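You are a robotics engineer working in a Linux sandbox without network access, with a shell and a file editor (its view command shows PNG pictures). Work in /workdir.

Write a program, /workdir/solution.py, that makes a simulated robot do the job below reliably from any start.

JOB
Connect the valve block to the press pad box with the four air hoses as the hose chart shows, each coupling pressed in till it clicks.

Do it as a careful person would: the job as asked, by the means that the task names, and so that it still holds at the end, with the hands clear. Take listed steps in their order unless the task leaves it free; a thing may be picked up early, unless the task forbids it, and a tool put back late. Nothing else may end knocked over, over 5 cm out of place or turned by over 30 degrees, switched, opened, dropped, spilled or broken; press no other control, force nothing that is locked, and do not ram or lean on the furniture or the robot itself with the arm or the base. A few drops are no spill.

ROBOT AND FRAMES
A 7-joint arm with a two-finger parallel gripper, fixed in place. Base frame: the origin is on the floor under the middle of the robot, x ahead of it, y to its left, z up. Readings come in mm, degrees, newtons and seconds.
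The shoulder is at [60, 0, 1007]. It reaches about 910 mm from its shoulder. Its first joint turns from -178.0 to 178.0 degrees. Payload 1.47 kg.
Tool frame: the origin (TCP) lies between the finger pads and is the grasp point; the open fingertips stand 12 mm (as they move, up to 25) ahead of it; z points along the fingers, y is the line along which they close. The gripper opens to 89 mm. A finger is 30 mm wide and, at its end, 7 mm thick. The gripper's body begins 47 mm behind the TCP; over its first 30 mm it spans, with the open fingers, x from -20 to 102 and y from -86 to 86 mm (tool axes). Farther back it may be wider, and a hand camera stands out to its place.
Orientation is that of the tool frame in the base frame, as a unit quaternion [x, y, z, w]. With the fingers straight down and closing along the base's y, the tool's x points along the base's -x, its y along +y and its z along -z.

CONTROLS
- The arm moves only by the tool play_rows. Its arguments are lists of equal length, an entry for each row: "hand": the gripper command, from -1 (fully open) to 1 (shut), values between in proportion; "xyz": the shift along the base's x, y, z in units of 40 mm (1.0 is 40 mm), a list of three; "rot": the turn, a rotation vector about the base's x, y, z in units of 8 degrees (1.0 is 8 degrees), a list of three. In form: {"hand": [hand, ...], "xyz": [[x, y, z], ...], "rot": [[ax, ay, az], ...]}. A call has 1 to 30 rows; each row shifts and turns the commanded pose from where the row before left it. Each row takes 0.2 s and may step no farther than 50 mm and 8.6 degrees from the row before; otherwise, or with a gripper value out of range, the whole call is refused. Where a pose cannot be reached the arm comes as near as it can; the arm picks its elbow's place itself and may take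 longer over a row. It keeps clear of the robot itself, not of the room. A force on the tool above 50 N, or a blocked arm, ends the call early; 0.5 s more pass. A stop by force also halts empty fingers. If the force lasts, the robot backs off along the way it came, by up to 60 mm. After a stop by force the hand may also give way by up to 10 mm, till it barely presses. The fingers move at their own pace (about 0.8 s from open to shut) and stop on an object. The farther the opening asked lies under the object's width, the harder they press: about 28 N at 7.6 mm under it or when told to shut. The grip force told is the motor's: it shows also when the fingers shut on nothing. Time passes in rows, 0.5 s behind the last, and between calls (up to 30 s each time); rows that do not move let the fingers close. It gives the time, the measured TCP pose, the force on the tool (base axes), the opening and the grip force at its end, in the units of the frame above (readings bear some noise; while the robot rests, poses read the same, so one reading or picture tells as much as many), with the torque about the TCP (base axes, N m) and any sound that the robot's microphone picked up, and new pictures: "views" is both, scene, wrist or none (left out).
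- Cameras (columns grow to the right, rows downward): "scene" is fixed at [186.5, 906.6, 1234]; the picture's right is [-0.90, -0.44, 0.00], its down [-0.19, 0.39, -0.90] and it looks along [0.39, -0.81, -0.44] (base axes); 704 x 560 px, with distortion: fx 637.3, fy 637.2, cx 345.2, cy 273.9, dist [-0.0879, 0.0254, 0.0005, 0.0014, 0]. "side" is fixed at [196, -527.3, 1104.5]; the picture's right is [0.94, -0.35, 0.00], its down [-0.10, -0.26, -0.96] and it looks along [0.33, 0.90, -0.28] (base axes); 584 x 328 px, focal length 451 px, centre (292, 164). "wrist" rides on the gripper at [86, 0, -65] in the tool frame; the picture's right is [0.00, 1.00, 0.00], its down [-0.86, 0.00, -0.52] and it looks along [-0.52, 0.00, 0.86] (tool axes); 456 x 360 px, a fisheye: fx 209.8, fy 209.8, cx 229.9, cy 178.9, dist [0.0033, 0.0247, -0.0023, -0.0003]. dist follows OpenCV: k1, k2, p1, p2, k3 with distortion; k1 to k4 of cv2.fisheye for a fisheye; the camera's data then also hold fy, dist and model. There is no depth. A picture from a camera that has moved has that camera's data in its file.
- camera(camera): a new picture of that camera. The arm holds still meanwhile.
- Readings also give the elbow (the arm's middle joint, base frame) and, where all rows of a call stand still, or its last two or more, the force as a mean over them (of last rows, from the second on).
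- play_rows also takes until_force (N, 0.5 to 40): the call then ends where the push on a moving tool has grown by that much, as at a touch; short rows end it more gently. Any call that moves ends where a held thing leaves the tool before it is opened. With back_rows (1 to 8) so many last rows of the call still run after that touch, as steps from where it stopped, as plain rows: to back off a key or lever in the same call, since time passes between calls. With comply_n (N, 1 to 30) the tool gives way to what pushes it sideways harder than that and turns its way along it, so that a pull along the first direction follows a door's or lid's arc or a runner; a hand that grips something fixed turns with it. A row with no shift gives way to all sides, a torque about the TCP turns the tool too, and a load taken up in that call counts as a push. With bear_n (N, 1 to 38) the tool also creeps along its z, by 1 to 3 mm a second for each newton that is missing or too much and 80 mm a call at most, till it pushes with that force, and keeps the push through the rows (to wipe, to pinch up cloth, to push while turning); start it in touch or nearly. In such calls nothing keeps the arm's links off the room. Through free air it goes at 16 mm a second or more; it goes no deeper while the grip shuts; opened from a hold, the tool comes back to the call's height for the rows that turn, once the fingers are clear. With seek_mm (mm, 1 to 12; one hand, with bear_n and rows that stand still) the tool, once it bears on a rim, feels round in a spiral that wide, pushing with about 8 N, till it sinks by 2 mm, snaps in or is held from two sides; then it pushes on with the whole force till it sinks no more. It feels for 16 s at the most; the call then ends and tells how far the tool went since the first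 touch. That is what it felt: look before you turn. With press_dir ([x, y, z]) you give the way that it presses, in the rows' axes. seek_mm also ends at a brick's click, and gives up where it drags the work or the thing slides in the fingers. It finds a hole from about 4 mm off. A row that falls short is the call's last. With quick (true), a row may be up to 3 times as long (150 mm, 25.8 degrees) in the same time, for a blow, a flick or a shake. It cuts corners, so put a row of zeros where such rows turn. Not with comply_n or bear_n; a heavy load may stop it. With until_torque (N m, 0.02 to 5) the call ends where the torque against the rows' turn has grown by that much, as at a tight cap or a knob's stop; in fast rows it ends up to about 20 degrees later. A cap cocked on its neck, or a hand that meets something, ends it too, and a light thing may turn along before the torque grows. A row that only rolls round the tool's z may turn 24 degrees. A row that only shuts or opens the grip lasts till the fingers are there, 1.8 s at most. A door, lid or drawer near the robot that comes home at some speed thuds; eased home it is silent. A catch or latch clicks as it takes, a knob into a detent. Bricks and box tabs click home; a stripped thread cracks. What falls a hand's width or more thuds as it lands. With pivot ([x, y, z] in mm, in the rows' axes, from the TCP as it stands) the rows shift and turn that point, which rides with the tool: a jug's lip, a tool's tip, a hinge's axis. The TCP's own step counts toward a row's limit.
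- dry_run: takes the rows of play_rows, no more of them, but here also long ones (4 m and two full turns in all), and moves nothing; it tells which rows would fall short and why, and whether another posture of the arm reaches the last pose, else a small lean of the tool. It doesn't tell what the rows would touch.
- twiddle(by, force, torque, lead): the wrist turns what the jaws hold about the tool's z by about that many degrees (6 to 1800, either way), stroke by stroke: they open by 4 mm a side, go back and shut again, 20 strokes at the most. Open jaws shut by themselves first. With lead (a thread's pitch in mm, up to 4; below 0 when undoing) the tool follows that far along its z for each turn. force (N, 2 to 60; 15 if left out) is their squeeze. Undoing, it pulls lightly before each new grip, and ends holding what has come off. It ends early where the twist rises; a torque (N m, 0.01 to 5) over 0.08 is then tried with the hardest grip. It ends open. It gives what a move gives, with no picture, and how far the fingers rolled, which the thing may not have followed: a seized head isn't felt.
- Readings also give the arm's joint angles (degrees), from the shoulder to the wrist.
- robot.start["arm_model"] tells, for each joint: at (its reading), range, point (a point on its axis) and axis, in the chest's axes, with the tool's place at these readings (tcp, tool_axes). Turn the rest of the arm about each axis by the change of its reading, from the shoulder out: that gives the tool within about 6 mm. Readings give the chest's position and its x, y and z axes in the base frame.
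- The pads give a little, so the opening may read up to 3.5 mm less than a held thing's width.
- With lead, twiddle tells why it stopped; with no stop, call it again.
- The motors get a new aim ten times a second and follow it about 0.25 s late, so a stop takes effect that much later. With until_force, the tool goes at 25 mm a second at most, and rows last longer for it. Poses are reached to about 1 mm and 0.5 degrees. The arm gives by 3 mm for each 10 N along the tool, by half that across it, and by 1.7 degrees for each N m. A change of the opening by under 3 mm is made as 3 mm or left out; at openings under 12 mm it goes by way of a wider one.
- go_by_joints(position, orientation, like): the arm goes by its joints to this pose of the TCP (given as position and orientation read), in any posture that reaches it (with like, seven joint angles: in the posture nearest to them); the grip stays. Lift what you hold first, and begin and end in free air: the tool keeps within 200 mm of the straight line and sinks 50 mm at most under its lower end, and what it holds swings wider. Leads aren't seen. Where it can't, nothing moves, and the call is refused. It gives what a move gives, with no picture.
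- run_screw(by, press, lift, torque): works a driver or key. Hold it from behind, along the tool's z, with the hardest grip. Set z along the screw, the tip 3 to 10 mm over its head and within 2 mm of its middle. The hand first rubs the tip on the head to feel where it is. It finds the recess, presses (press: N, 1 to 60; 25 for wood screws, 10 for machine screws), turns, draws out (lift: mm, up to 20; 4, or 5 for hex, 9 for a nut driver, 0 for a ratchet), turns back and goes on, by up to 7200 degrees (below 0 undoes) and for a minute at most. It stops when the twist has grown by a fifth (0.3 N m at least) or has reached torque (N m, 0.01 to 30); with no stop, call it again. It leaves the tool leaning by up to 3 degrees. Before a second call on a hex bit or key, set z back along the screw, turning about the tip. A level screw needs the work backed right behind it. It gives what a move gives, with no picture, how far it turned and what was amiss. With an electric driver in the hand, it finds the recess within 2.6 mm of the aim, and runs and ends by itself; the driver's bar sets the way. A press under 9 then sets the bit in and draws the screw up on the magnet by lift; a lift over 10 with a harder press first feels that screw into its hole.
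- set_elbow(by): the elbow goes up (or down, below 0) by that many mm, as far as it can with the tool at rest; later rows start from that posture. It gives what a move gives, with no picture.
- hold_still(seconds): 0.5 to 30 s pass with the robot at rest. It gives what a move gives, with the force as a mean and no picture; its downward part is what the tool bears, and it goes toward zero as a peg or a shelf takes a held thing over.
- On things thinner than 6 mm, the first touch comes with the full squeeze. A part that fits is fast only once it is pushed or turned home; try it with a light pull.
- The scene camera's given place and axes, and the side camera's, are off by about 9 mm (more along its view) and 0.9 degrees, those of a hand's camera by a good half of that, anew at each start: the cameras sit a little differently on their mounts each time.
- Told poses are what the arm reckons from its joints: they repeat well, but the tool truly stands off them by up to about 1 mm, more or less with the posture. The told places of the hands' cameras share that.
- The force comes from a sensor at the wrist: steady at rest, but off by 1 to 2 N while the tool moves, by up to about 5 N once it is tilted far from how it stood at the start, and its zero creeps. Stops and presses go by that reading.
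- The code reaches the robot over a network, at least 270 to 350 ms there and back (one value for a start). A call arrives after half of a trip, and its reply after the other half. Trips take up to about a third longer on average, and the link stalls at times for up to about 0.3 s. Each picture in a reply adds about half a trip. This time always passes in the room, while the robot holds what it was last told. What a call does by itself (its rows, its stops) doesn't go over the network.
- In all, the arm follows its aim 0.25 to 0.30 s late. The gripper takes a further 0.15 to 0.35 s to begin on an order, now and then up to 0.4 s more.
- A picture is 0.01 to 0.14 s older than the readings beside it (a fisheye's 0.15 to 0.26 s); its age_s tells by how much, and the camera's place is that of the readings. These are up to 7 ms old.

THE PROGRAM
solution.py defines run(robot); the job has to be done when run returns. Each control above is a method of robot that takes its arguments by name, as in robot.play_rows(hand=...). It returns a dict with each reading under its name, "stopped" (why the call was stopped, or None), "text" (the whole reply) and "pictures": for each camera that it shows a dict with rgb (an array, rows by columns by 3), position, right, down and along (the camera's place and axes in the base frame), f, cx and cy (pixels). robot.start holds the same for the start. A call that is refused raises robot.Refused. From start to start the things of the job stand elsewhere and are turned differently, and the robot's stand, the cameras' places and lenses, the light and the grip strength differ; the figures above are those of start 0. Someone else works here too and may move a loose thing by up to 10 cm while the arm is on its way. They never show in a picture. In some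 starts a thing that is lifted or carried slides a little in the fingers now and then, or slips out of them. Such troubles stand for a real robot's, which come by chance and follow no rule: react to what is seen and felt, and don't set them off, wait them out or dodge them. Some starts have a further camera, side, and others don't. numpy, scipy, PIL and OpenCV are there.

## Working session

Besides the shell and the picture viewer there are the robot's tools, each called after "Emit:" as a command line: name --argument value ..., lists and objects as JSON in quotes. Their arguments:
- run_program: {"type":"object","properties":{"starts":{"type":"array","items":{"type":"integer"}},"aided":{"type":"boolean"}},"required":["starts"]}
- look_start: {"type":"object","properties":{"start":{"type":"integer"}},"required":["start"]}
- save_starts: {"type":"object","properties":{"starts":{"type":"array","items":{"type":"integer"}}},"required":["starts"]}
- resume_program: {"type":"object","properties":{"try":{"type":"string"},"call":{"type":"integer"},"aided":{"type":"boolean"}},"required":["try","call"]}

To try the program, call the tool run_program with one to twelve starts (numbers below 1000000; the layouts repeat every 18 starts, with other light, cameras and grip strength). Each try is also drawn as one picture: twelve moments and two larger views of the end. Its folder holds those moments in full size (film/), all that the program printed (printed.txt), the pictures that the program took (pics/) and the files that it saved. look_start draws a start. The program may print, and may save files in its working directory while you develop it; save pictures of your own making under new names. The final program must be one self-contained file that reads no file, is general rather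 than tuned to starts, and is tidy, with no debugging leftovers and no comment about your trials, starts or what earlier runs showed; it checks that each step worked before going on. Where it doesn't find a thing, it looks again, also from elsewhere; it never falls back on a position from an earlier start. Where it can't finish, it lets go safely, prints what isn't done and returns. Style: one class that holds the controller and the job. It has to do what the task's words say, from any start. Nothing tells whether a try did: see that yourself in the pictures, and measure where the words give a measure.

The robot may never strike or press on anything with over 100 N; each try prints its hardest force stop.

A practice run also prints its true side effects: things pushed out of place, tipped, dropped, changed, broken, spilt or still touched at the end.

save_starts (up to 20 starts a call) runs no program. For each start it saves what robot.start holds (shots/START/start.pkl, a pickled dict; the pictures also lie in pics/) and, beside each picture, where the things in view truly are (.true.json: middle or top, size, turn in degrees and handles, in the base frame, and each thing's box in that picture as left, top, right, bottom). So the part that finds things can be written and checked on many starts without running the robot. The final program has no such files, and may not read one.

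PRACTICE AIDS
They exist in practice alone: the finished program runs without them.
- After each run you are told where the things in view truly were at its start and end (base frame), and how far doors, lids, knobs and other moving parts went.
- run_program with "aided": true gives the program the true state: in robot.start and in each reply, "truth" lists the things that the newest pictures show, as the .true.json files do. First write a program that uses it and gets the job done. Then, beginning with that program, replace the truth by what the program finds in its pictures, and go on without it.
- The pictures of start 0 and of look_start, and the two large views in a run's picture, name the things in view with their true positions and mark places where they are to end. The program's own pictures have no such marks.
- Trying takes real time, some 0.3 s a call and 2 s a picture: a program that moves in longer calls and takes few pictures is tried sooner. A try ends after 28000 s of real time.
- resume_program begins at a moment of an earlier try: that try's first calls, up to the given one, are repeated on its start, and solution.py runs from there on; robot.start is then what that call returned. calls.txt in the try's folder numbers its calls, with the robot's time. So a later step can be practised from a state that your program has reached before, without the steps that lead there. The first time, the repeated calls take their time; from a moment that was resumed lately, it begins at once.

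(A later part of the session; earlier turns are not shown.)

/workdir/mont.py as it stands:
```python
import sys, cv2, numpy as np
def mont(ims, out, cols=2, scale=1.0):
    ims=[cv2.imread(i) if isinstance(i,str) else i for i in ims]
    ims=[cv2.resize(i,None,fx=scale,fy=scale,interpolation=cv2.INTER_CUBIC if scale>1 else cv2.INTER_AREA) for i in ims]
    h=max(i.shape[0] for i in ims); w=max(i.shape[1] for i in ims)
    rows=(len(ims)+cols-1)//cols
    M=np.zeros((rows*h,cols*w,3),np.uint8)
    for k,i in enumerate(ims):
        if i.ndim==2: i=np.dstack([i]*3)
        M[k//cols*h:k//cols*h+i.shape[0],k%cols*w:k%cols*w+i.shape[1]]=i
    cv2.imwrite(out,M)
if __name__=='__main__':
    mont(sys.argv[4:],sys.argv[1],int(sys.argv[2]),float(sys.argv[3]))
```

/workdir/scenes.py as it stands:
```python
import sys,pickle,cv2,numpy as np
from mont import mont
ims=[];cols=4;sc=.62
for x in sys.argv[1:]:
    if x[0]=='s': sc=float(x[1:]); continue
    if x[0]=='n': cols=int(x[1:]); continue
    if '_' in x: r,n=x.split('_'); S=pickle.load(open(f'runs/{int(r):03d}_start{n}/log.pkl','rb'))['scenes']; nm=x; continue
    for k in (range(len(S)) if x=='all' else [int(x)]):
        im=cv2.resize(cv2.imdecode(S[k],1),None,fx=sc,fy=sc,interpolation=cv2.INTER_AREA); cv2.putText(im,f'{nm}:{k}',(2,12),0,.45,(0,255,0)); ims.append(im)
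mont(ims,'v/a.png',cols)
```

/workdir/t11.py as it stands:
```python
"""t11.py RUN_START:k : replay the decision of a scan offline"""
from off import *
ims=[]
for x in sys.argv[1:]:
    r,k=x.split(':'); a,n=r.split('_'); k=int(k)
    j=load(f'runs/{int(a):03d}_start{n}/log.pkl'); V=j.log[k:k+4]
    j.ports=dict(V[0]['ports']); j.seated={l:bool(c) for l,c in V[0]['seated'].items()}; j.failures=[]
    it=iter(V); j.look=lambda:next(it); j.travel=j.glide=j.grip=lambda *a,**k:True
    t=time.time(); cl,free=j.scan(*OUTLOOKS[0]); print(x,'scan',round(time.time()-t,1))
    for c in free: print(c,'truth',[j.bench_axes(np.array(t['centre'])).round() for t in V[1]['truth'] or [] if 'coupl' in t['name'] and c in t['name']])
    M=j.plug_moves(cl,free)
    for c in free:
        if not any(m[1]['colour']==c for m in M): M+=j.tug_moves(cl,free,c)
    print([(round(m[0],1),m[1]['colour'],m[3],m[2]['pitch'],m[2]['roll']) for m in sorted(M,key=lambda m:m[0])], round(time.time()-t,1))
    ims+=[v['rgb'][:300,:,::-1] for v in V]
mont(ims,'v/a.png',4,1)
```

Emit:
run_program --starts '[0,1,2,3,4,5,6,7,9,10,12,14]' --aided true

```text
start 0: the program ran to its end; ended at 2040 s after 1032 calls; force stops 0; side effects: none; picture: runs/015_start0/film.png
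truly, at the start (base frame, mm): red air hose middle [509.0, 481.0, 740.0]; red coupling middle [432.0, 359.0, 738.0], turned -26.0 degrees; red coupling middle [466.0, 345.0, 739.0], turned -23.0 degrees; blue air hose middle [543.0, -34.0, 735.0]; blue coupling middle [469.0, 95.0, 738.0], turned 35.0 degrees; blue coupling middle [509.0, 108.0, 739.0], turned -55.0 degrees; yellow air hose middle [516.0, 431.0, 735.0]; yellow coupling middle [528.0, 286.0, 738.0], turned -169.0 degrees; yellow coupling middle [567.0, 292.0, 738.0], turned -168.0 degrees; black air hose middle [557.0, 62.0, 739.0]; black coupling middle [559.0, 206.0, 739.0], turned -77.0 degrees; black coupling middle [578.0, 205.0, 738.0], turned 177.0 degrees
truly, at the end (base frame, mm): red air hose middle [619.0, 351.0, 843.0]; red coupling middle [601.0, 517.0, 781.0], turned -46.0 degrees; red coupling middle [640.0, 175.0, 781.0], turned -36.0 degrees; blue air hose middle [665.0, 342.0, 889.0]; blue coupling middle [634.0, 241.0, 781.0], turned 50.0 degrees; blue coupling middle [611.0, 466.0, 781.0], turned 19.0 degrees; yellow air hose middle [661.0, 241.0, 883.0]; yellow coupling middle [620.0, 416.0, 781.0], turned 178.0 degrees; yellow coupling middle [652.0, 43.0, 781.0], turned -165.0 degrees; black air hose middle [648.0, 281.0, 791.0]; black coupling middle [629.0, 365.0, 781.0], turned 9.0 degrees; black coupling middle [566.0, 398.0, 741.0], turned 5.0 degrees; press pad box middle [690.0, 146.0, 755.0], turned -85.0 degrees; valve block middle [644.0, 447.0, 756.0], turned -80.0 degrees; hose chart middle [852.0, 296.0, 866.0], turned -85.0 degrees
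7 clicked 3 true; TOE 3 WAIST WAIST 1 4 2 HEEL HEEL! BALL! HEEL! HEEL HEEL

start 1: the program did not end by itself; ended at 1044 s after 549 calls; force stops 0; side effects: none; picture: runs/015_start1/film.png
truly, at the start (base frame, mm): red air hose middle [539.0, 320.0, 743.0]; red coupling middle [488.0, 180.0, 746.0], turned 168.0 degrees; red coupling middle [533.0, 175.0, 746.0], turned 167.0 degrees; blue air hose middle [592.0, -166.0, 742.0]; blue coupling middle [530.0, -30.0, 746.0], turned -166.0 degrees; blue coupling middle [597.0, -17.0, 746.0], turned 4.0 degrees; yellow air hose middle [586.0, 309.0, 744.0]; yellow coupling middle [599.0, 165.0, 746.0], turned 6.0 degrees; yellow coupling middle [619.0, 167.0, 746.0], turned -177.0 degrees; black air hose middle [599.0, -50.0, 743.0]; black coupling middle [553.0, 88.0, 746.0], turned 17.0 degrees; black coupling middle [596.0, 99.0, 746.0], turned -178.0 degrees
truly, at the end (base frame, mm): red air hose middle [690.0, 183.0, 870.0]; red coupling middle [662.0, 22.0, 789.0], turned 168.0 degrees; red coupling middle [681.0, 359.0, 789.0], turned 143.0 degrees; blue air hose middle [609.0, 200.0, 803.0]; blue coupling middle [415.0, 229.0, 738.0], turned 67.0 degrees; blue coupling middle [680.0, 308.0, 789.0], turned 15.0 degrees; yellow air hose middle [671.0, 80.0, 840.0]; yellow coupling middle [667.0, -110.0, 789.0], turned -171.0 degrees; yellow coupling middle [679.0, 257.0, 789.0], turned 176.0 degrees; black air hose middle [715.0, 83.0, 910.0]; black coupling middle [664.0, -44.0, 789.0], turned 46.0 degrees; black coupling middle [678.0, 206.0, 789.0], turned 4.0 degrees; press pad box middle [711.0, -10.0, 763.0], turned -88.0 degrees

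start 2: the program ran to its end; ended at 1836 s after 890 calls; force stops 0; side effects: wj valves tipped; wj blue hose a on the floor; wj blue hose b on the floor; picture: runs/015_start2/film.png
truly, at the start (base frame, mm): red air hose middle [509.0, 290.0, 731.0]; red coupling middle [478.0, 145.0, 735.0], turned 150.0 degrees; red coupling middle [544.0, 142.0, 735.0], turned 14.0 degrees; blue air hose middle [487.0, -78.0, 731.0]; blue coupling middle [440.0, 61.0, 735.0], turned 12.0 degrees; blue coupling middle [518.0, 75.0, 735.0], turned 11.0 degrees; yellow air hose middle [633.0, 345.0, 731.0]; yellow coupling middle [617.0, 201.0, 735.0], turned 167.0 degrees; yellow coupling middle [638.0, 196.0, 735.0], turned 169.0 degrees; black air hose middle [581.0, -105.0, 731.0]; black coupling middle [557.0, 41.0, 735.0], turned 146.0 degrees; black coupling middle [601.0, 42.0, 735.0], turned 165.0 degrees
truly, at the end (base frame, mm): red air hose middle [555.0, 87.0, 788.0]; red coupling middle [489.0, 232.0, 802.0], turned -137.0 degrees; red coupling middle [556.0, -31.0, 780.0], turned 138.0 degrees; blue air hose middle [382.0, 82.0, 1.0]; blue coupling middle [419.0, -66.0, 5.0], turned -2.0 degrees; blue coupling middle [352.0, -63.0, 5.0], turned -166.0 degrees; yellow air hose middle [577.0, -3.0, 777.0]; yellow coupling middle [599.0, 221.0, 765.0], turned -48.0 degrees; yellow coupling middle [445.0, -200.0, 744.0], turned 150.0 degrees; black air hose middle [610.0, 29.0, 778.0]; black coupling middle [525.0, -92.0, 779.0], turned 29.0 degrees; black coupling middle [553.0, 194.0, 766.0], turned 110.0 degrees; valve block middle [601.0, 269.0, 772.0], turned -149.0 degrees; press pad box middle [585.0, -84.0, 753.0], turned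 -116.0 degrees; hose chart middle [893.0, 38.0, 860.0], turned -95.0 degrees
5 clicked 0 true; 4 TOE WAIST 3 BALL 1! tug tug 1 tug tug tug tug tug tug

start 3: the program ran to its end; ended at 1881 s after 894 calls; force stops 0; side effects: none; picture: runs/015_start3/film.png
truly, at the start (base frame, mm): red air hose middle [346.0, 580.0, 736.0]; red coupling middle [289.0, 443.0, 736.0], turned 164.0 degrees; red coupling middle [334.0, 433.0, 736.0], turned 178.0 degrees; blue air hose middle [411.0, 165.0, 732.0]; blue coupling middle [344.0, 298.0, 736.0], turned 145.0 degrees; blue coupling middle [385.0, 312.0, 736.0], turned 29.0 degrees; yellow air hose middle [388.0, 622.0, 733.0]; yellow coupling middle [408.0, 476.0, 737.0], turned -100.0 degrees; yellow coupling middle [459.0, 488.0, 736.0], turned 144.0 degrees; black air hose middle [478.0, 107.0, 734.0]; black coupling middle [401.0, 227.0, 736.0], turned -163.0 degrees; black coupling middle [458.0, 261.0, 736.0], turned -175.0 degrees; press pad box middle [591.0, 292.0, 754.0], turned -75.0 degrees; valve block middle [538.0, 573.0, 755.0], turned -74.0 degrees
truly, at the end (base frame, mm): red air hose middle [450.0, 347.0, 761.0]; red coupling middle [470.0, 526.0, 736.0], turned -21.0 degrees; red coupling middle [536.0, 312.0, 787.0], turned -30.0 degrees; blue air hose middle [397.0, 173.0, 732.0]; blue coupling middle [309.0, 291.0, 736.0], turned 34.0 degrees; blue coupling middle [323.0, 299.0, 736.0], turned 44.0 degrees; yellow air hose middle [581.0, 299.0, 824.0]; yellow coupling middle [428.0, 275.0, 742.0], turned 132.0 degrees; yellow coupling middle [571.0, 178.0, 781.0], turned -162.0 degrees; black air hose middle [598.0, 378.0, 893.0]; black coupling middle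 [552.0, 245.0, 781.0], turned 77.0 degrees; black coupling middle [531.0, 485.0, 781.0], turned 19.0 degrees; press pad box middle [591.0, 292.0, 754.0], turned -75.0 degrees; valve block middle [536.0, 572.0, 755.0], turned -73.0 degrees; hose chart middle [735.0, 454.0, 851.0], turned -76.0 degrees
3 clicked 3 true; TOE 1 3! 3! tug 3! WAIST! 4 BALL tug BALL tug WAIST WAIST

start 4: the simulator could not run this start; take another

start 5: the program ran to its end; ended at 1917 s after 966 calls; force stops 0; side effects: none; picture: runs/015_start5/film.png
truly, at the start (base frame, mm): red air hose middle [437.0, 370.0, 738.0]; red coupling middle [420.0, 224.0, 742.0], turned 22.0 degrees; red coupling middle [464.0, 225.0, 742.0], turned 19.0 degrees; blue air hose middle [460.0, -33.0, 740.0]; blue coupling middle [410.0, 103.0, 742.0], turned 50.0 degrees; blue coupling middle [453.0, 113.0, 742.0], turned 28.0 degrees; yellow air hose middle [587.0, 362.0, 738.0]; yellow coupling middle [514.0, 234.0, 742.0], turned 148.0 degrees; yellow coupling middle [555.0, 218.0, 742.0], turned 136.0 degrees; black air hose middle [409.0, -136.0, 738.0]; black coupling middle [431.0, 15.0, 742.0], turned 153.0 degrees; black coupling middle [472.0, -10.0, 742.0], turned 169.0 degrees; press pad box middle [630.0, -21.0, 760.0], turned -99.0 degrees; hose chart middle [825.0, 89.0, 858.0], turned -97.0 degrees; valve block middle [672.0, 278.0, 761.0], turned -101.0 degrees
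truly, at the end (base frame, mm): red air hose middle [627.0, 170.0, 884.0]; red coupling middle [657.0, 361.0, 786.0], turned 97.0 degrees; red coupling middle [587.0, 20.0, 786.0], turned -179.0 degrees; blue air hose middle [618.0, 147.0, 889.0]; blue coupling middle [647.0, 309.0, 786.0], turned -2.0 degrees; blue coupling middle [597.0, 89.0, 786.0], turned -151.0 degrees; yellow air hose middle [598.0, 75.0, 894.0]; yellow coupling middle [637.0, 257.0, 786.0], turned 126.0 degrees; yellow coupling middle [565.0, -115.0, 786.0], turned 175.0 degrees; black air hose middle [630.0, 89.0, 902.0]; black coupling middle [576.0, -47.0, 786.0], turned 42.0 degrees; black coupling middle [627.0, 205.0, 786.0], turned 1.0 degrees; valve block middle [672.0, 278.0, 761.0], turned -101.0 degrees
8 clicked 8 true; TOE 3 4 2! 2 WAIST BALL! 1 HEEL! BALL! HEEL! BALL! BALL HEEL

start 6: the program did not end by itself; ended at 598 s after 317 calls; force stops 0; side effects: none; picture: runs/015_start6/film.png
truly, at the start (base frame, mm): red air hose middle [416.0, 357.0, 734.0]; red coupling middle [415.0, 212.0, 732.0], turned -171.0 degrees; red coupling middle [446.0, 214.0, 732.0], turned -160.0 degrees; blue air hose middle [571.0, -64.0, 730.0]; blue coupling middle [467.0, 46.0, 732.0], turned 40.0 degrees; blue coupling middle [514.0, 69.0, 732.0], turned -33.0 degrees; yellow air hose middle [420.0, 391.0, 731.0]; yellow coupling middle [513.0, 280.0, 734.0], turned -81.0 degrees; yellow coupling middle [529.0, 297.0, 732.0], turned -123.0 degrees; black air hose middle [585.0, 20.0, 728.0]; black coupling middle [534.0, 154.0, 732.0], turned 14.0 degrees; black coupling middle [579.0, 171.0, 732.0], turned -177.0 degrees; press pad box middle [701.0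, 65.0, 749.0], turned -82.0 degrees
truly, at the end (base frame, mm): red air hose middle [503.0, 190.0, 749.0]; red coupling middle [368.0, 236.0, 723.0], turned -88.0 degrees; red coupling middle [365.0, 186.0, 716.0], turned -47.0 degrees; blue air hose middle [559.0, 226.0, 801.0]; blue coupling middle [369.0, 203.0, 716.0], turned 61.0 degrees; blue coupling middle [613.0, 362.0, 775.0], turned 20.0 degrees; yellow air hose middle [622.0, 59.0, 783.0]; yellow coupling middle [639.0, -70.0, 732.0], turned -173.0 degrees; yellow coupling middle [667.0, -41.0, 775.0], turned 26.0 degrees; black air hose middle [659.0, 154.0, 824.0]; black coupling middle [516.0, 178.0, 735.0], turned 55.0 degrees; black coupling middle [632.0, 260.0, 775.0], turned 15.0 degrees; valve block middle [647.0, 342.0, 750.0], turned -79.0 degrees

start 7: the program ran to its end; ended at 1764 s after 868 calls; force stops 0; side effects: wj red hose a on the floor; wj black hose a on the floor; wj black hose b on the floor; picture: runs/015_start7/film.png
truly, at the start (base frame, mm): red air hose middle [477.0, 358.0, 737.0]; red coupling middle [396.0, 238.0, 737.0], turned 164.0 degrees; red coupling middle [442.0, 217.0, 737.0], turned 168.0 degrees; blue air hose middle [422.0, -146.0, 732.0]; blue coupling middle [427.0, 1.0, 737.0], turned -7.0 degrees; blue coupling middle [471.0, -7.0, 737.0], turned -5.0 degrees; yellow air hose middle [476.0, 425.0, 733.0]; yellow coupling middle [495.0, 279.0, 739.0], turned -32.0 degrees; yellow coupling middle [542.0, 294.0, 737.0], turned 131.0 degrees; black air hose middle [510.0, -62.0, 733.0]; black coupling middle [482.0, 87.0, 737.0], turned -179.0 degrees; black coupling middle [572.0, 76.0, 737.0], turned 157.0 degrees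; press pad box middle [659.0, 60.0, 754.0], turned -85.0 degrees; valve block middle [635.0, 326.0, 755.0], turned -82.0 degrees; hose chart middle [822.0, 209.0, 859.0], turned -85.0 degrees
truly, at the end (base frame, mm): red air hose middle [228.0, 320.0, 10.0]; red coupling middle [84.0, 442.0, 7.0], turned 47.0 degrees; red coupling middle [143.0, 162.0, 58.0], turned 18.0 degrees; blue air hose middle [529.0, 39.0, 759.0]; blue coupling middle [368.0, -75.0, 733.0], turned 86.0 degrees; blue coupling middle [475.0, 237.0, 744.0], turned -21.0 degrees; yellow air hose middle [407.0, 263.0, 843.0]; yellow coupling middle [406.0, 434.0, 779.0], turned -2.0 degrees; yellow coupling middle [482.0, 70.0, 779.0], turned 133.0 degrees; black air hose middle [289.0, 365.0, 6.0]; black coupling middle [425.0, 454.0, 7.0], turned 132.0 degrees; black coupling middle [420.0, 269.0, 7.0], turned 94.0 degrees; valve block middle [444.0, 430.0, 755.0], turned -138.0 degrees; press pad box middle [578.0, 119.0, 754.0], turned -127.0 degrees; hose chart middle [822.0, 209.0, 859.0], turned -85.0 degrees
2 clicked 0 true; TOE 3! 3! tug! WAIST! 3! 4 BALL! tug 3 4! 2! 2! 2! 2!

start 9: the program did not end by itself; ended at 779 s after 424 calls; force stops 0; side effects: none; picture: runs/015_start9/film.png
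truly, at the start (base frame, mm): red air hose middle [360.0, 437.0, 729.0]; red coupling middle [414.0, 304.0, 733.0], turned -79.0 degrees; red coupling middle [435.0, 313.0, 731.0], turned 18.0 degrees; blue air hose middle [555.0, -24.0, 727.0]; blue coupling middle [464.0, 96.0, 731.0], turned -155.0 degrees; blue coupling middle [503.0, 111.0, 731.0], turned 38.0 degrees; yellow air hose middle [482.0, 466.0, 727.0]; yellow coupling middle [514.0, 324.0, 731.0], turned -168.0 degrees; yellow coupling middle [550.0, 334.0, 731.0], turned -173.0 degrees; black air hose middle [578.0, 115.0, 727.0]; black coupling middle [500.0, 239.0, 731.0], turned 173.0 degrees; black coupling middle [540.0, 257.0, 731.0], turned -171.0 degrees; valve block middle [629.0, 442.0, 750.0], turned -77.0 degrees
truly, at the end (base frame, mm): red air hose middle [618.0, 352.0, 861.0]; red coupling middle [582.0, 511.0, 775.0], turned 74.0 degrees; red coupling middle [644.0, 196.0, 775.0], turned 16.0 degrees; blue air hose middle [555.0, -24.0, 727.0]; blue coupling middle [464.0, 96.0, 731.0], turned -155.0 degrees; blue coupling middle [503.0, 111.0, 731.0], turned 38.0 degrees; yellow air hose middle [660.0, 239.0, 887.0]; yellow coupling middle [606.0, 409.0, 775.0], turned 164.0 degrees; yellow coupling middle [679.0, 66.0, 775.0], turned -167.0 degrees; black air hose middle [610.0, 248.0, 817.0]; black coupling middle [452.0, 263.0, 733.0], turned 72.0 degrees; black coupling middle [617.0, 359.0, 775.0], turned 21.0 degrees; press pad box middle [700.0, 176.0, 749.0], turned -75.0 degrees

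start 10: the simulator could not run this start; take another

start 12: the program did not end by itself; ended at 859 s after 482 calls; force stops 0; side effects: none; picture: runs/015_start12/film.png
truly, at the start (base frame, mm): red air hose middle [545.0, 428.0, 741.0]; red coupling middle [449.0, 307.0, 743.0], turned -24.0 degrees; red coupling middle [488.0, 304.0, 743.0], turned 150.0 degrees; blue air hose middle [471.0, -98.0, 740.0]; blue coupling middle [476.0, 52.0, 743.0], turned 167.0 degrees; blue coupling middle [500.0, 43.0, 743.0], turned -132.0 degrees; yellow air hose middle [560.0, 446.0, 743.0]; yellow coupling middle [558.0, 303.0, 743.0], turned -172.0 degrees; yellow coupling middle [605.0, 306.0, 743.0], turned -169.0 degrees; black air hose middle [546.0, -9.0, 739.0]; black coupling middle [563.0, 138.0, 743.0], turned 125.0 degrees; black coupling middle [606.0, 126.0, 743.0], turned 149.0 degrees; press pad box middle [710.0, 52.0, 761.0], turned -93.0 degrees
truly, at the end (base frame, mm): red air hose middle [625.0, 159.0, 793.0]; red coupling middle [458.0, 135.0, 744.0], turned -65.0 degrees; red coupling middle [663.0, 89.0, 787.0], turned -37.0 degrees; blue air hose middle [471.0, -97.0, 739.0]; blue coupling middle [475.0, 52.0, 743.0], turned 161.0 degrees; blue coupling middle [501.0, 45.0, 743.0], turned 13.0 degrees; yellow air hose middle [648.0, 66.0, 808.0]; yellow coupling middle [583.0, -55.0, 744.0], turned 161.0 degrees; yellow coupling middle [655.0, -48.0, 787.0], turned 7.0 degrees; black air hose middle [702.0, 142.0, 915.0]; black coupling middle [660.0, 21.0, 787.0], turned 47.0 degrees; black coupling middle [669.0, 263.0, 788.0], turned 4.0 degrees; valve block middle [713.0, 338.0, 762.0], turned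 -100.0 degrees

start 14: the program did not end by itself; ended at 736 s after 386 calls; force stops 0; side effects: none; picture: runs/015_start14/film.png
truly, at the start (base frame, mm): red air hose middle [604.0, 288.0, 734.0]; red coupling middle [556.0, 150.0, 738.0], turned 123.0 degrees; red coupling middle [600.0, 142.0, 738.0], turned 134.0 degrees; blue air hose middle [459.0, -195.0, 734.0]; blue coupling middle [488.0, -49.0, 738.0], turned -18.0 degrees; blue coupling middle [536.0, -71.0, 738.0], turned 6.0 degrees; yellow air hose middle [629.0, 191.0, 736.0]; yellow coupling middle [596.0, 46.0, 738.0], turned -178.0 degrees; yellow coupling middle [638.0, 59.0, 738.0], turned -179.0 degrees; black air hose middle [574.0, -217.0, 734.0]; black coupling middle [558.0, -67.0, 738.0], turned -126.0 degrees; black coupling middle [646.0, -84.0, 738.0], turned 141.0 degrees; press pad box middle [725.0, -124.0, 755.0], turned -100.0 degrees
truly, at the end (base frame, mm): red air hose middle [642.0, 52.0, 823.0]; red coupling middle [468.0, 108.0, 722.0], turned 113.0 degrees; red coupling middle [685.0, -83.0, 780.0], turned 172.0 degrees; blue air hose middle [459.0, -195.0, 734.0]; blue coupling middle [488.0, -49.0, 738.0], turned -18.0 degrees; blue coupling middle [536.0, -71.0, 738.0], turned 6.0 degrees; yellow air hose middle [712.0, -46.0, 884.0]; yellow coupling middle [744.0, 139.0, 780.0], turned 137.0 degrees; yellow coupling middle [661.0, -211.0, 780.0], turned 169.0 degrees; black air hose middle [574.0, -218.0, 734.0]; black coupling middle [556.0, -68.0, 738.0], turned -112.0 degrees; black coupling middle [646.0, -84.0, 738.0], turned 142.0 degrees; press pad box middle [725.0, -124.0, 755.0], turned -100.0 degrees; hose chart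 middle [911.0, -114.0, 854.0], turned -101.0 degrees
```

```bash
cd /workdir; free -m; ls -la runs/015_start1 runs/015_start6 runs/015_start4 2>&1 | head -40; tail -c 600 runs/015_start1/printed.txt; for n in 1 6 9 12 14; do tail -3 runs/015_start$n/calls.txt; done; ls runs/015_start1/pics | wc -l; /usr/bin/time -v python t11.py 13_0:16 2>&1 | grep Maximum
```

```text
               total        used        free      shared  buff/cache   available
Mem:            3984         355        3497          13         355        3628
Swap:              0           0           0
runs/015_start1:
total 1508
drwxr-xr-x  4 agent agent    4096 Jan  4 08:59 .
drwxr-xr-x 50 agent agent    4096 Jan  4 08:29 ..
-rw-r--r--  1 agent agent   11921 Jan  1  1970 calls.txt
drwxr-xr-x  2 agent agent    4096 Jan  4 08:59 film
-rw-r--r--  1 agent agent 1433168 Jan  1  1970 film.png
drwxr-xr-x  2 agent agent   12288 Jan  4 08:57 pics
-rw-r--r--  1 agent agent       0 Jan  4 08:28 printed.txt
-rw-r--r--  1 agent agent   70206 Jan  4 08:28 solution.py

runs/015_start4:
total 132
drwxr-xr-x  4 agent agent  4096 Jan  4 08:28 .
drwxr-xr-x 50 agent agent  4096 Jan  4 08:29 ..
drwxr-xr-x  2 agent agent 36864 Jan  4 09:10 .link
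drwxr-xr-x  2 agent agent 12288 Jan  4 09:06 pics
-rw-r--r--  1 agent agent     0 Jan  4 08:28 printed.txt
-rw-r--r--  1 agent agent 70206 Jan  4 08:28 solution.py

runs/015_start6:
total 1548
drwxr-xr-x  4 agent agent    4096 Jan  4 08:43 .
drwxr-xr-x 50 agent agent    4096 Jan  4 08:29 ..
-rw-r--r--  1 agent agent    6834 Jan  1  1970 calls.txt
drwxr-xr-x  2 agent agent    4096 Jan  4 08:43 film
-rw-r--r--  1 agent agent 1483062 Jan  1  1970 film.png
drwxr-xr-x  2 agent agent    4096 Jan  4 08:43 pics
-rw-r--r--  1 agent agent       0 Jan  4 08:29 printed.txt
-rw-r--r--  1 agent agent   70206 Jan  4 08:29 solution.py
546 1041.9 s go_by_joints
547 1043.2 s hold_still
548 1043.5 s camera
315 596.0 s go_by_joints
316 597.4 s hold_still
317 597.6 s camera
422 776.7 s go_by_joints
423 778.0 s hold_still
424 778.2 s camera
480 856.6 s go_by_joints
481 857.9 s hold_still
482 858.2 s camera
384 733.8 s go_by_joints
385 735.2 s hold_still
386 735.5 s camera
198
```

```bash
cd /workdir && cat > nt.sh <<'E'
# nt.sh RUN START [from to]: condensed notes
grep -v "  bear\|  option\|  spot\|\] down\|\] gap 1[45]\|  bore.*True" /workdir/runs/0$1_start$2/notes.txt | grep -v "box.*\[ *-\?0\.[0-9]\? \+-\?0\.[0-9]\? \+-\?0\. *\]" | awk -F'[][|]' -v a=${3:-0} -v b=${4:-99999} '$2>=a&&$2<=b' | sed 's/stopped in row/r/; s/the force on the tool changed by.*/F/; s/  */ /g' | cut -c1-${W:-130}
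E
sh nt.sh 15 0; python scenes.py s.55 n5 15_0 all
```

```text
[93|13] pick yellow 0.9 [64.2 -8.7 7.8] [ 0.2 -1. 0. ] 158 0 6.7 0.8 0.5 28 1.6
[131|13] CREEP [ 25.4 -0.8 -27. 0.1 -6.4 0.1 6.9] [ 0.4 2.2 -1.5] None
[137|14] hold -0.8 -4.0 -1.51 -0.63
[151|15] in [-0.1 -0.1 8. ] [ 0.1 -0.2 5.6]
[176|16] RESULT yellow TOE True
[248|27] pick yellow 0.89 [ 203.6 -107.8 7.8] [-0.8 -0.6 0. ] 158 0 6.7 0.5 0.1 28 0.0
[287|27] CREEP [ 7.1 7. -0.6 -10.3 71.5 7. -62.2] [ 0.2 -0.1 -0.4] None
[295|28] hold -0.2 -1.0 -1.2 -0.61
[309|29] in [ 0.1 -0.1 9. ] [-0.1 -0.2 6.6]
[321|29] bore [-0.4 -0.3 3.3] [-1.3 -0.8 23.8] 14.8 False
[356|30] RESULT yellow 3 True
[402|37] pick red 0.86 [111. -29. 8.] [-0.1 -1. 0. ] 158 0 6.7 0.6 0.1 28 0.0
[439|38] hold 0.4 -2.0 -1.36 -0.68
[454|39] in [ 0.4 -0.3 11.1] [0.8 0.1 5.3]
[471|39] seek [-5.2 9.5 9.5] [-3.6 -3.2 7. ]
[487|40] in [ 0.2 0.2 10. ] [ 0.6 -0.3 4.6]
[505|40] seek [-10. 5.9 9. ] [-1.8 -3.9 6.5]
[517|40] bore [ 0.2 -0.1 9.1] [-0.6 0.3 24.6] 15.1 False
[529|40] bore [-1.7 0. -6.8] [0.2 0.1 0.2] 9.9 False
[541|41] RESULT red WAIST True
[559|45] SEAT WAIST False 0.23 [ 3.9 -1.1 -3.8] True
[585|48] pick red 0.85 [ 28.5 -121.6 45.3] [-0.6 -0.8 -0. ] 158 0 5.2 1.5 16.3 20 0.0
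[618|48] CREEP [-26. -5.3 32.5 -0.7 24.6 -0.4 -23.6] [ 0.4 -0.5 -0.5] None
[624|49] hold 0.7 0.0 -1.28 -0.66
[639|50] in [ 0.3 -0.5 8.2] [ 0.5 -0.1 4.7]
[659|51] RESULT red WAIST True
[701|58] pick red 0.8 [ 70.4 -52.5 8.3] [-0.8 -0.1 -0.5] 158 -8 11 0.2 25.4 28 -6.5
[738|58] CREEP [-43.3 -2.2 58.9 -29.9 72.6 -39.9 -99.2] [ 1.1 -1.2 -0.5] None
[738|58] refused [ 56.3 45.3 7.6 80.4 115.3 -35.6 -91.2]
[743|59] hold -1.7 1.0 -1.73 -1.0
[757|60] in [ 0.3 -0.9 7.1] [ 0.1 -0.7 5.9]
[769|60] bore [ 0.2 -0.9 1.8] [-1.4 -2.6 23.5] 15.1 False
[780|60] HELD BACK [-0.8 0. 4.3] [ 0.8 -1. -2. ] r 3: F
[807|61] RESULT red 1 True
[853|68] pick black 0.73 [ 78.9 -69.2 7.6] [ 0.1 1. -0. ] 158 0 6.7 0.6 20.7 28 6.5
[866|68] wiggled [-0.1 1.9 1. ] [ 0.7 -1.9 4.5]
[893|68] CREEP [-12.8 -3.2 25.5 -5.6 65.7 -2. -62.1] [ 1. -0.8 -0.3] None
[911|69] hold 1.3 -5.0 -0.96 -0.67
[926|70] in [-0.7 0.4 11.1] [-1.2 -0.7 5.1]
[939|70] STOPPED r 8: it sank and bears again, or is held from two sides; the commanded pose is now the measured one
[940|70] seek [3.6 1.2 3.3] [-0.8 -0.8 7. ]
[961|71] RESULT black 4 True
[1010|78] pick blue 0.79 [ 85.1 -80.3 7.8] [-0.3 1. 0. ] 158 0 6.7 1.5 0.1 28 0.0
[1047|78] CREEP [-36.3 -2.8 45.8 -20.5 62. -22.7 -77.3] [ 2. -0.9 -0.4] None
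[1047|78] refused [ 58.3 35. 0.8 99.3 107.1 -26.9 -79.9]
[1058|80] hold -0.5 1.0 -0.84 -0.53
[1072|81] in [ 0. -0.5 7.6] [0.2 0.2 5.4]
[1098|82] RESULT blue 2 True
[1149|89] pick blue 0.81 [199. 12.8 6.5] [-1. -0.1 -0.3] 165 8 11 0.5 1.0 24 2.3
[1184|89] CREEP [ -7.6 -13.4 14.3 1.8 20.8 4. -25.9] [ 0.9 -0.7 0. ] None
[1200|92] hold 1.0 3.0 -1.68 -0.86
[1215|93] in [-0.6 -0.3 8.5] [-0.9 -0.1 5.9]
[1227|93] bore [-0.8 -0.4 4.1] [-4.5 -0.5 25. ] 14.8 False
[1260|93] bore [-0. -0.2 2.8] [-0.9 0. 42.7] 9.9 False
[1277|94] RESULT blue HEEL True
[1303|98] SEAT HEEL False 0.55 [-0.9 -0.4 3.8] False
[1354|98] bore [ 0.1 -0.2 2.8] [ 1. -0.7 42.3] 11.7 False
[1390|103] SEAT HEEL False 0.57 [-1.9 -2.1 4.5] False
[1416|106] pick blue 0.65 [ 4.9 -54.1 43.4] [-0. 0. -1.] 158 330 11 1.5 48.2 20 -0.6
[1432|106] HELD BACK [-0.1 0.1 14.8] [1. 0.7 0.2] r 1: F
[1434|106] HELD BACK [-22.6 -15.5 11.5] [ 1. -0.1 0.8] r 1: F
[1435|106] HELD BACK [ 0.3 0. 37.5] [ 0.2 -0.2 2.2] r 1: F
[1437|106] HELD BACK [-68.1 -4.6 0. ] [-0.4 -0.8 2.1] r 1: F
[1438|106] CREEP [ 57.8 -33.5 -38.9 18.8 44.9 38.3 1.6] [1.1 0.6 0.6] r 2: F
[1442|106] HELD BACK [ -0.1 -0.2 111.7] [ 0.1 -0.1 2.7] r 2: F
[1443|106] HELD BACK [-73.2 -5.3 -0.1] [1.8 0.2 0.9] r 1: F
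[1445|106] CREEP [ 54. -43.6 -27.4 1.8 131.4 43.7 -83.5] [ 0.3 -0.2 3.3] r 1: F
[1449|106] HELD BACK [ -0.4 -0.4 183.6] [ 1.1 -0.2 1.9] r 2: F
[1450|106] HELD BACK [-74.2 -5.5 -0.1] [2.2 0.2 0.9] r 1: F
[1452|106] CREEP [-38.9 -74.2 54.7 16. 61.3 71.7 -9.3] [ 0.9 -0.1 0.5] r 1: F
[1453|106] put down 15.1
[1455|106] HELD BACK [-0.2 -0.1 24.5] [ 0.7 -0.3 1.6] r 2: F
[1456|106] CREEP [ 20.3 -43. -7.7 9.9 30.1 86.5 -9.7] [ 0.8 -0.8 1.7] r 2: F
[1458|106] HELD BACK [ 0. 0. -30.8] [ 1.9 -0.5 1.2] r 1: F
[1464|106] RESULT blue HEEL False
[1512|113] pick black 0.75 [ 79. 140.7 6. ] [-0.4 0.9 -0.2] 158 -8 8.5 0.6 0.0 28 0.0
[1535|113] HELD BACK [-2.4 -0.7 -0.4] [ 4.3 2.2 -0.2] r 1: F
[1537|113] CREEP [ -7. -11.3 -2.3 7.4 -12.8 12.3 -35.5] [ 3.6 1.8 -0.2] r 2: F
[1542|113] HELD BACK [-0.5 -0.9 35.6] [ 3. 1. -1.5] r 5: F
[1544|113] HELD BACK [-3. -1.2 0.3] [ 5.3 3.5 -1.9] r 1: F
[1546|113] CREEP [ -40.4 -33.8 24.7 52.7 22.4 -55.1 -113. ] [ 4.1 2.5 -1.5] r 2: F
[1550|113] HELD BACK [ -0.6 -0.7 107.6] [ 3.7 1.5 -1. ] r 3: F
[1553|113] CREEP [-47.7 -45. 26. 47.5 5.1 -36.6 -95.4] [ 3.9 1.7 -1.7] r 2: F
[1554|113] put down 14.8
[1557|113] HELD BACK [ 0. -1. 0.7] [ 4.3 1.9 -1.4] r 2: F
[1559|113] CREEP [ 10. 2.9 -3.3 -7.2 -21.6 16.7 20.4] [ 3.6 1.4 -0.8] r 4: F
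[1562|113] HELD BACK [ -1.3 1.2 -55.1] [ 3. -0.6 1.3] r 4: F
[1568|113] HELD BACK [-2.1 -1.3 5.7] [ 3.7 1.4 -1.2] r 4: F
[1568|113] RESULT black BALL False
[1617|120] pick blue 0.52 [ 6.8 -53.4 43.1] [-0. -0. -1.] 158 -8 11 1.1 50.7 20 -2.5
[1632|120] wiggled [-0.3 0.6 7.5] [-2.6 -1.5 5.3]
[1637|120] gap 0.0 [ 0.5 -0.3 2.1]
[1642|120] RESULT blue HEEL False
[1664|124] SEAT 1 True 0.3 [-7.1 -6.6 6. ] False
[1693|127] pick blue 0.58 [ 4.6 -53.4 44.9] [-0.2 -0.1 -1. ] 158 330 11 1.2 44.5 20 1.9
[1709|127] HELD BACK [-0.4 -0.4 12.1] [-0.1 -0.9 5.1] r 1: F
[1710|127] HELD BACK [-20.2 -12.9 16.1] [ 1.3 -0.3 3.9] r 1: F
[1736|130] hold 1.0 9.0 -1.82 -1.23
[1753|131] in [ 0.4 -0.7 9.4] [ 1. -0.8 5.9]
[1766|131] bore [ 0.2 -0.8 4.1] [ 1.2 -1.7 24.4] 14.8 False
[1800|131] bore [ 0.2 -0.8 2. ] [-0.9 -1.1 43.1] 11.2 False
[1816|132] RESULT blue HEEL True
[1837|136] SEAT 1 True 0.28 [-6.9 -7.3 6.3] False
[1888|136] bore [ 0.9 -1.3 2.3] [ 2.9 -0.4 42.7] 11.2 False
[1925|141] SEAT 1 True 0.26 [-6.3 -7.5 6.7] False
[1925|141] SEAT HEEL False 0.59 [-1.9 -0.6 2.5] False
[1958|144] pick blue 0.65 [ 4.6 -52.7 42.9] [ 0.1 -0.1 -1. ] 158 15 11 1.1 31.3 20 -2.5
[1974|144] HELD BACK [ 0.7 -0.4 13.1] [-0.8 -0.8 4.1] r 1: F
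[1976|144] HELD BACK [-27. 6.1 9.6] [ 0.3 -0.1 1.8] r 1: F
[1977|144] HELD BACK [-0.2 0. 36.6] [ 0.7 -0.5 3.4] r 1: F
[1979|144] HELD BACK [-63.7 -5.1 -0.1] [-0.6 -0.1 2.9] r 1: F
[1991|145] hold 0.1 6.0 -1.71 -1.13
[2007|146] in [-0.8 -0.3 8.1] [ 0.6 -0.2 5.4]
[2020|146] bore [-0.4 -0. 2.7] [-0.7 -0.6 24.1] 15.1 False
[2039|147] RESULT blue HEEL True
```

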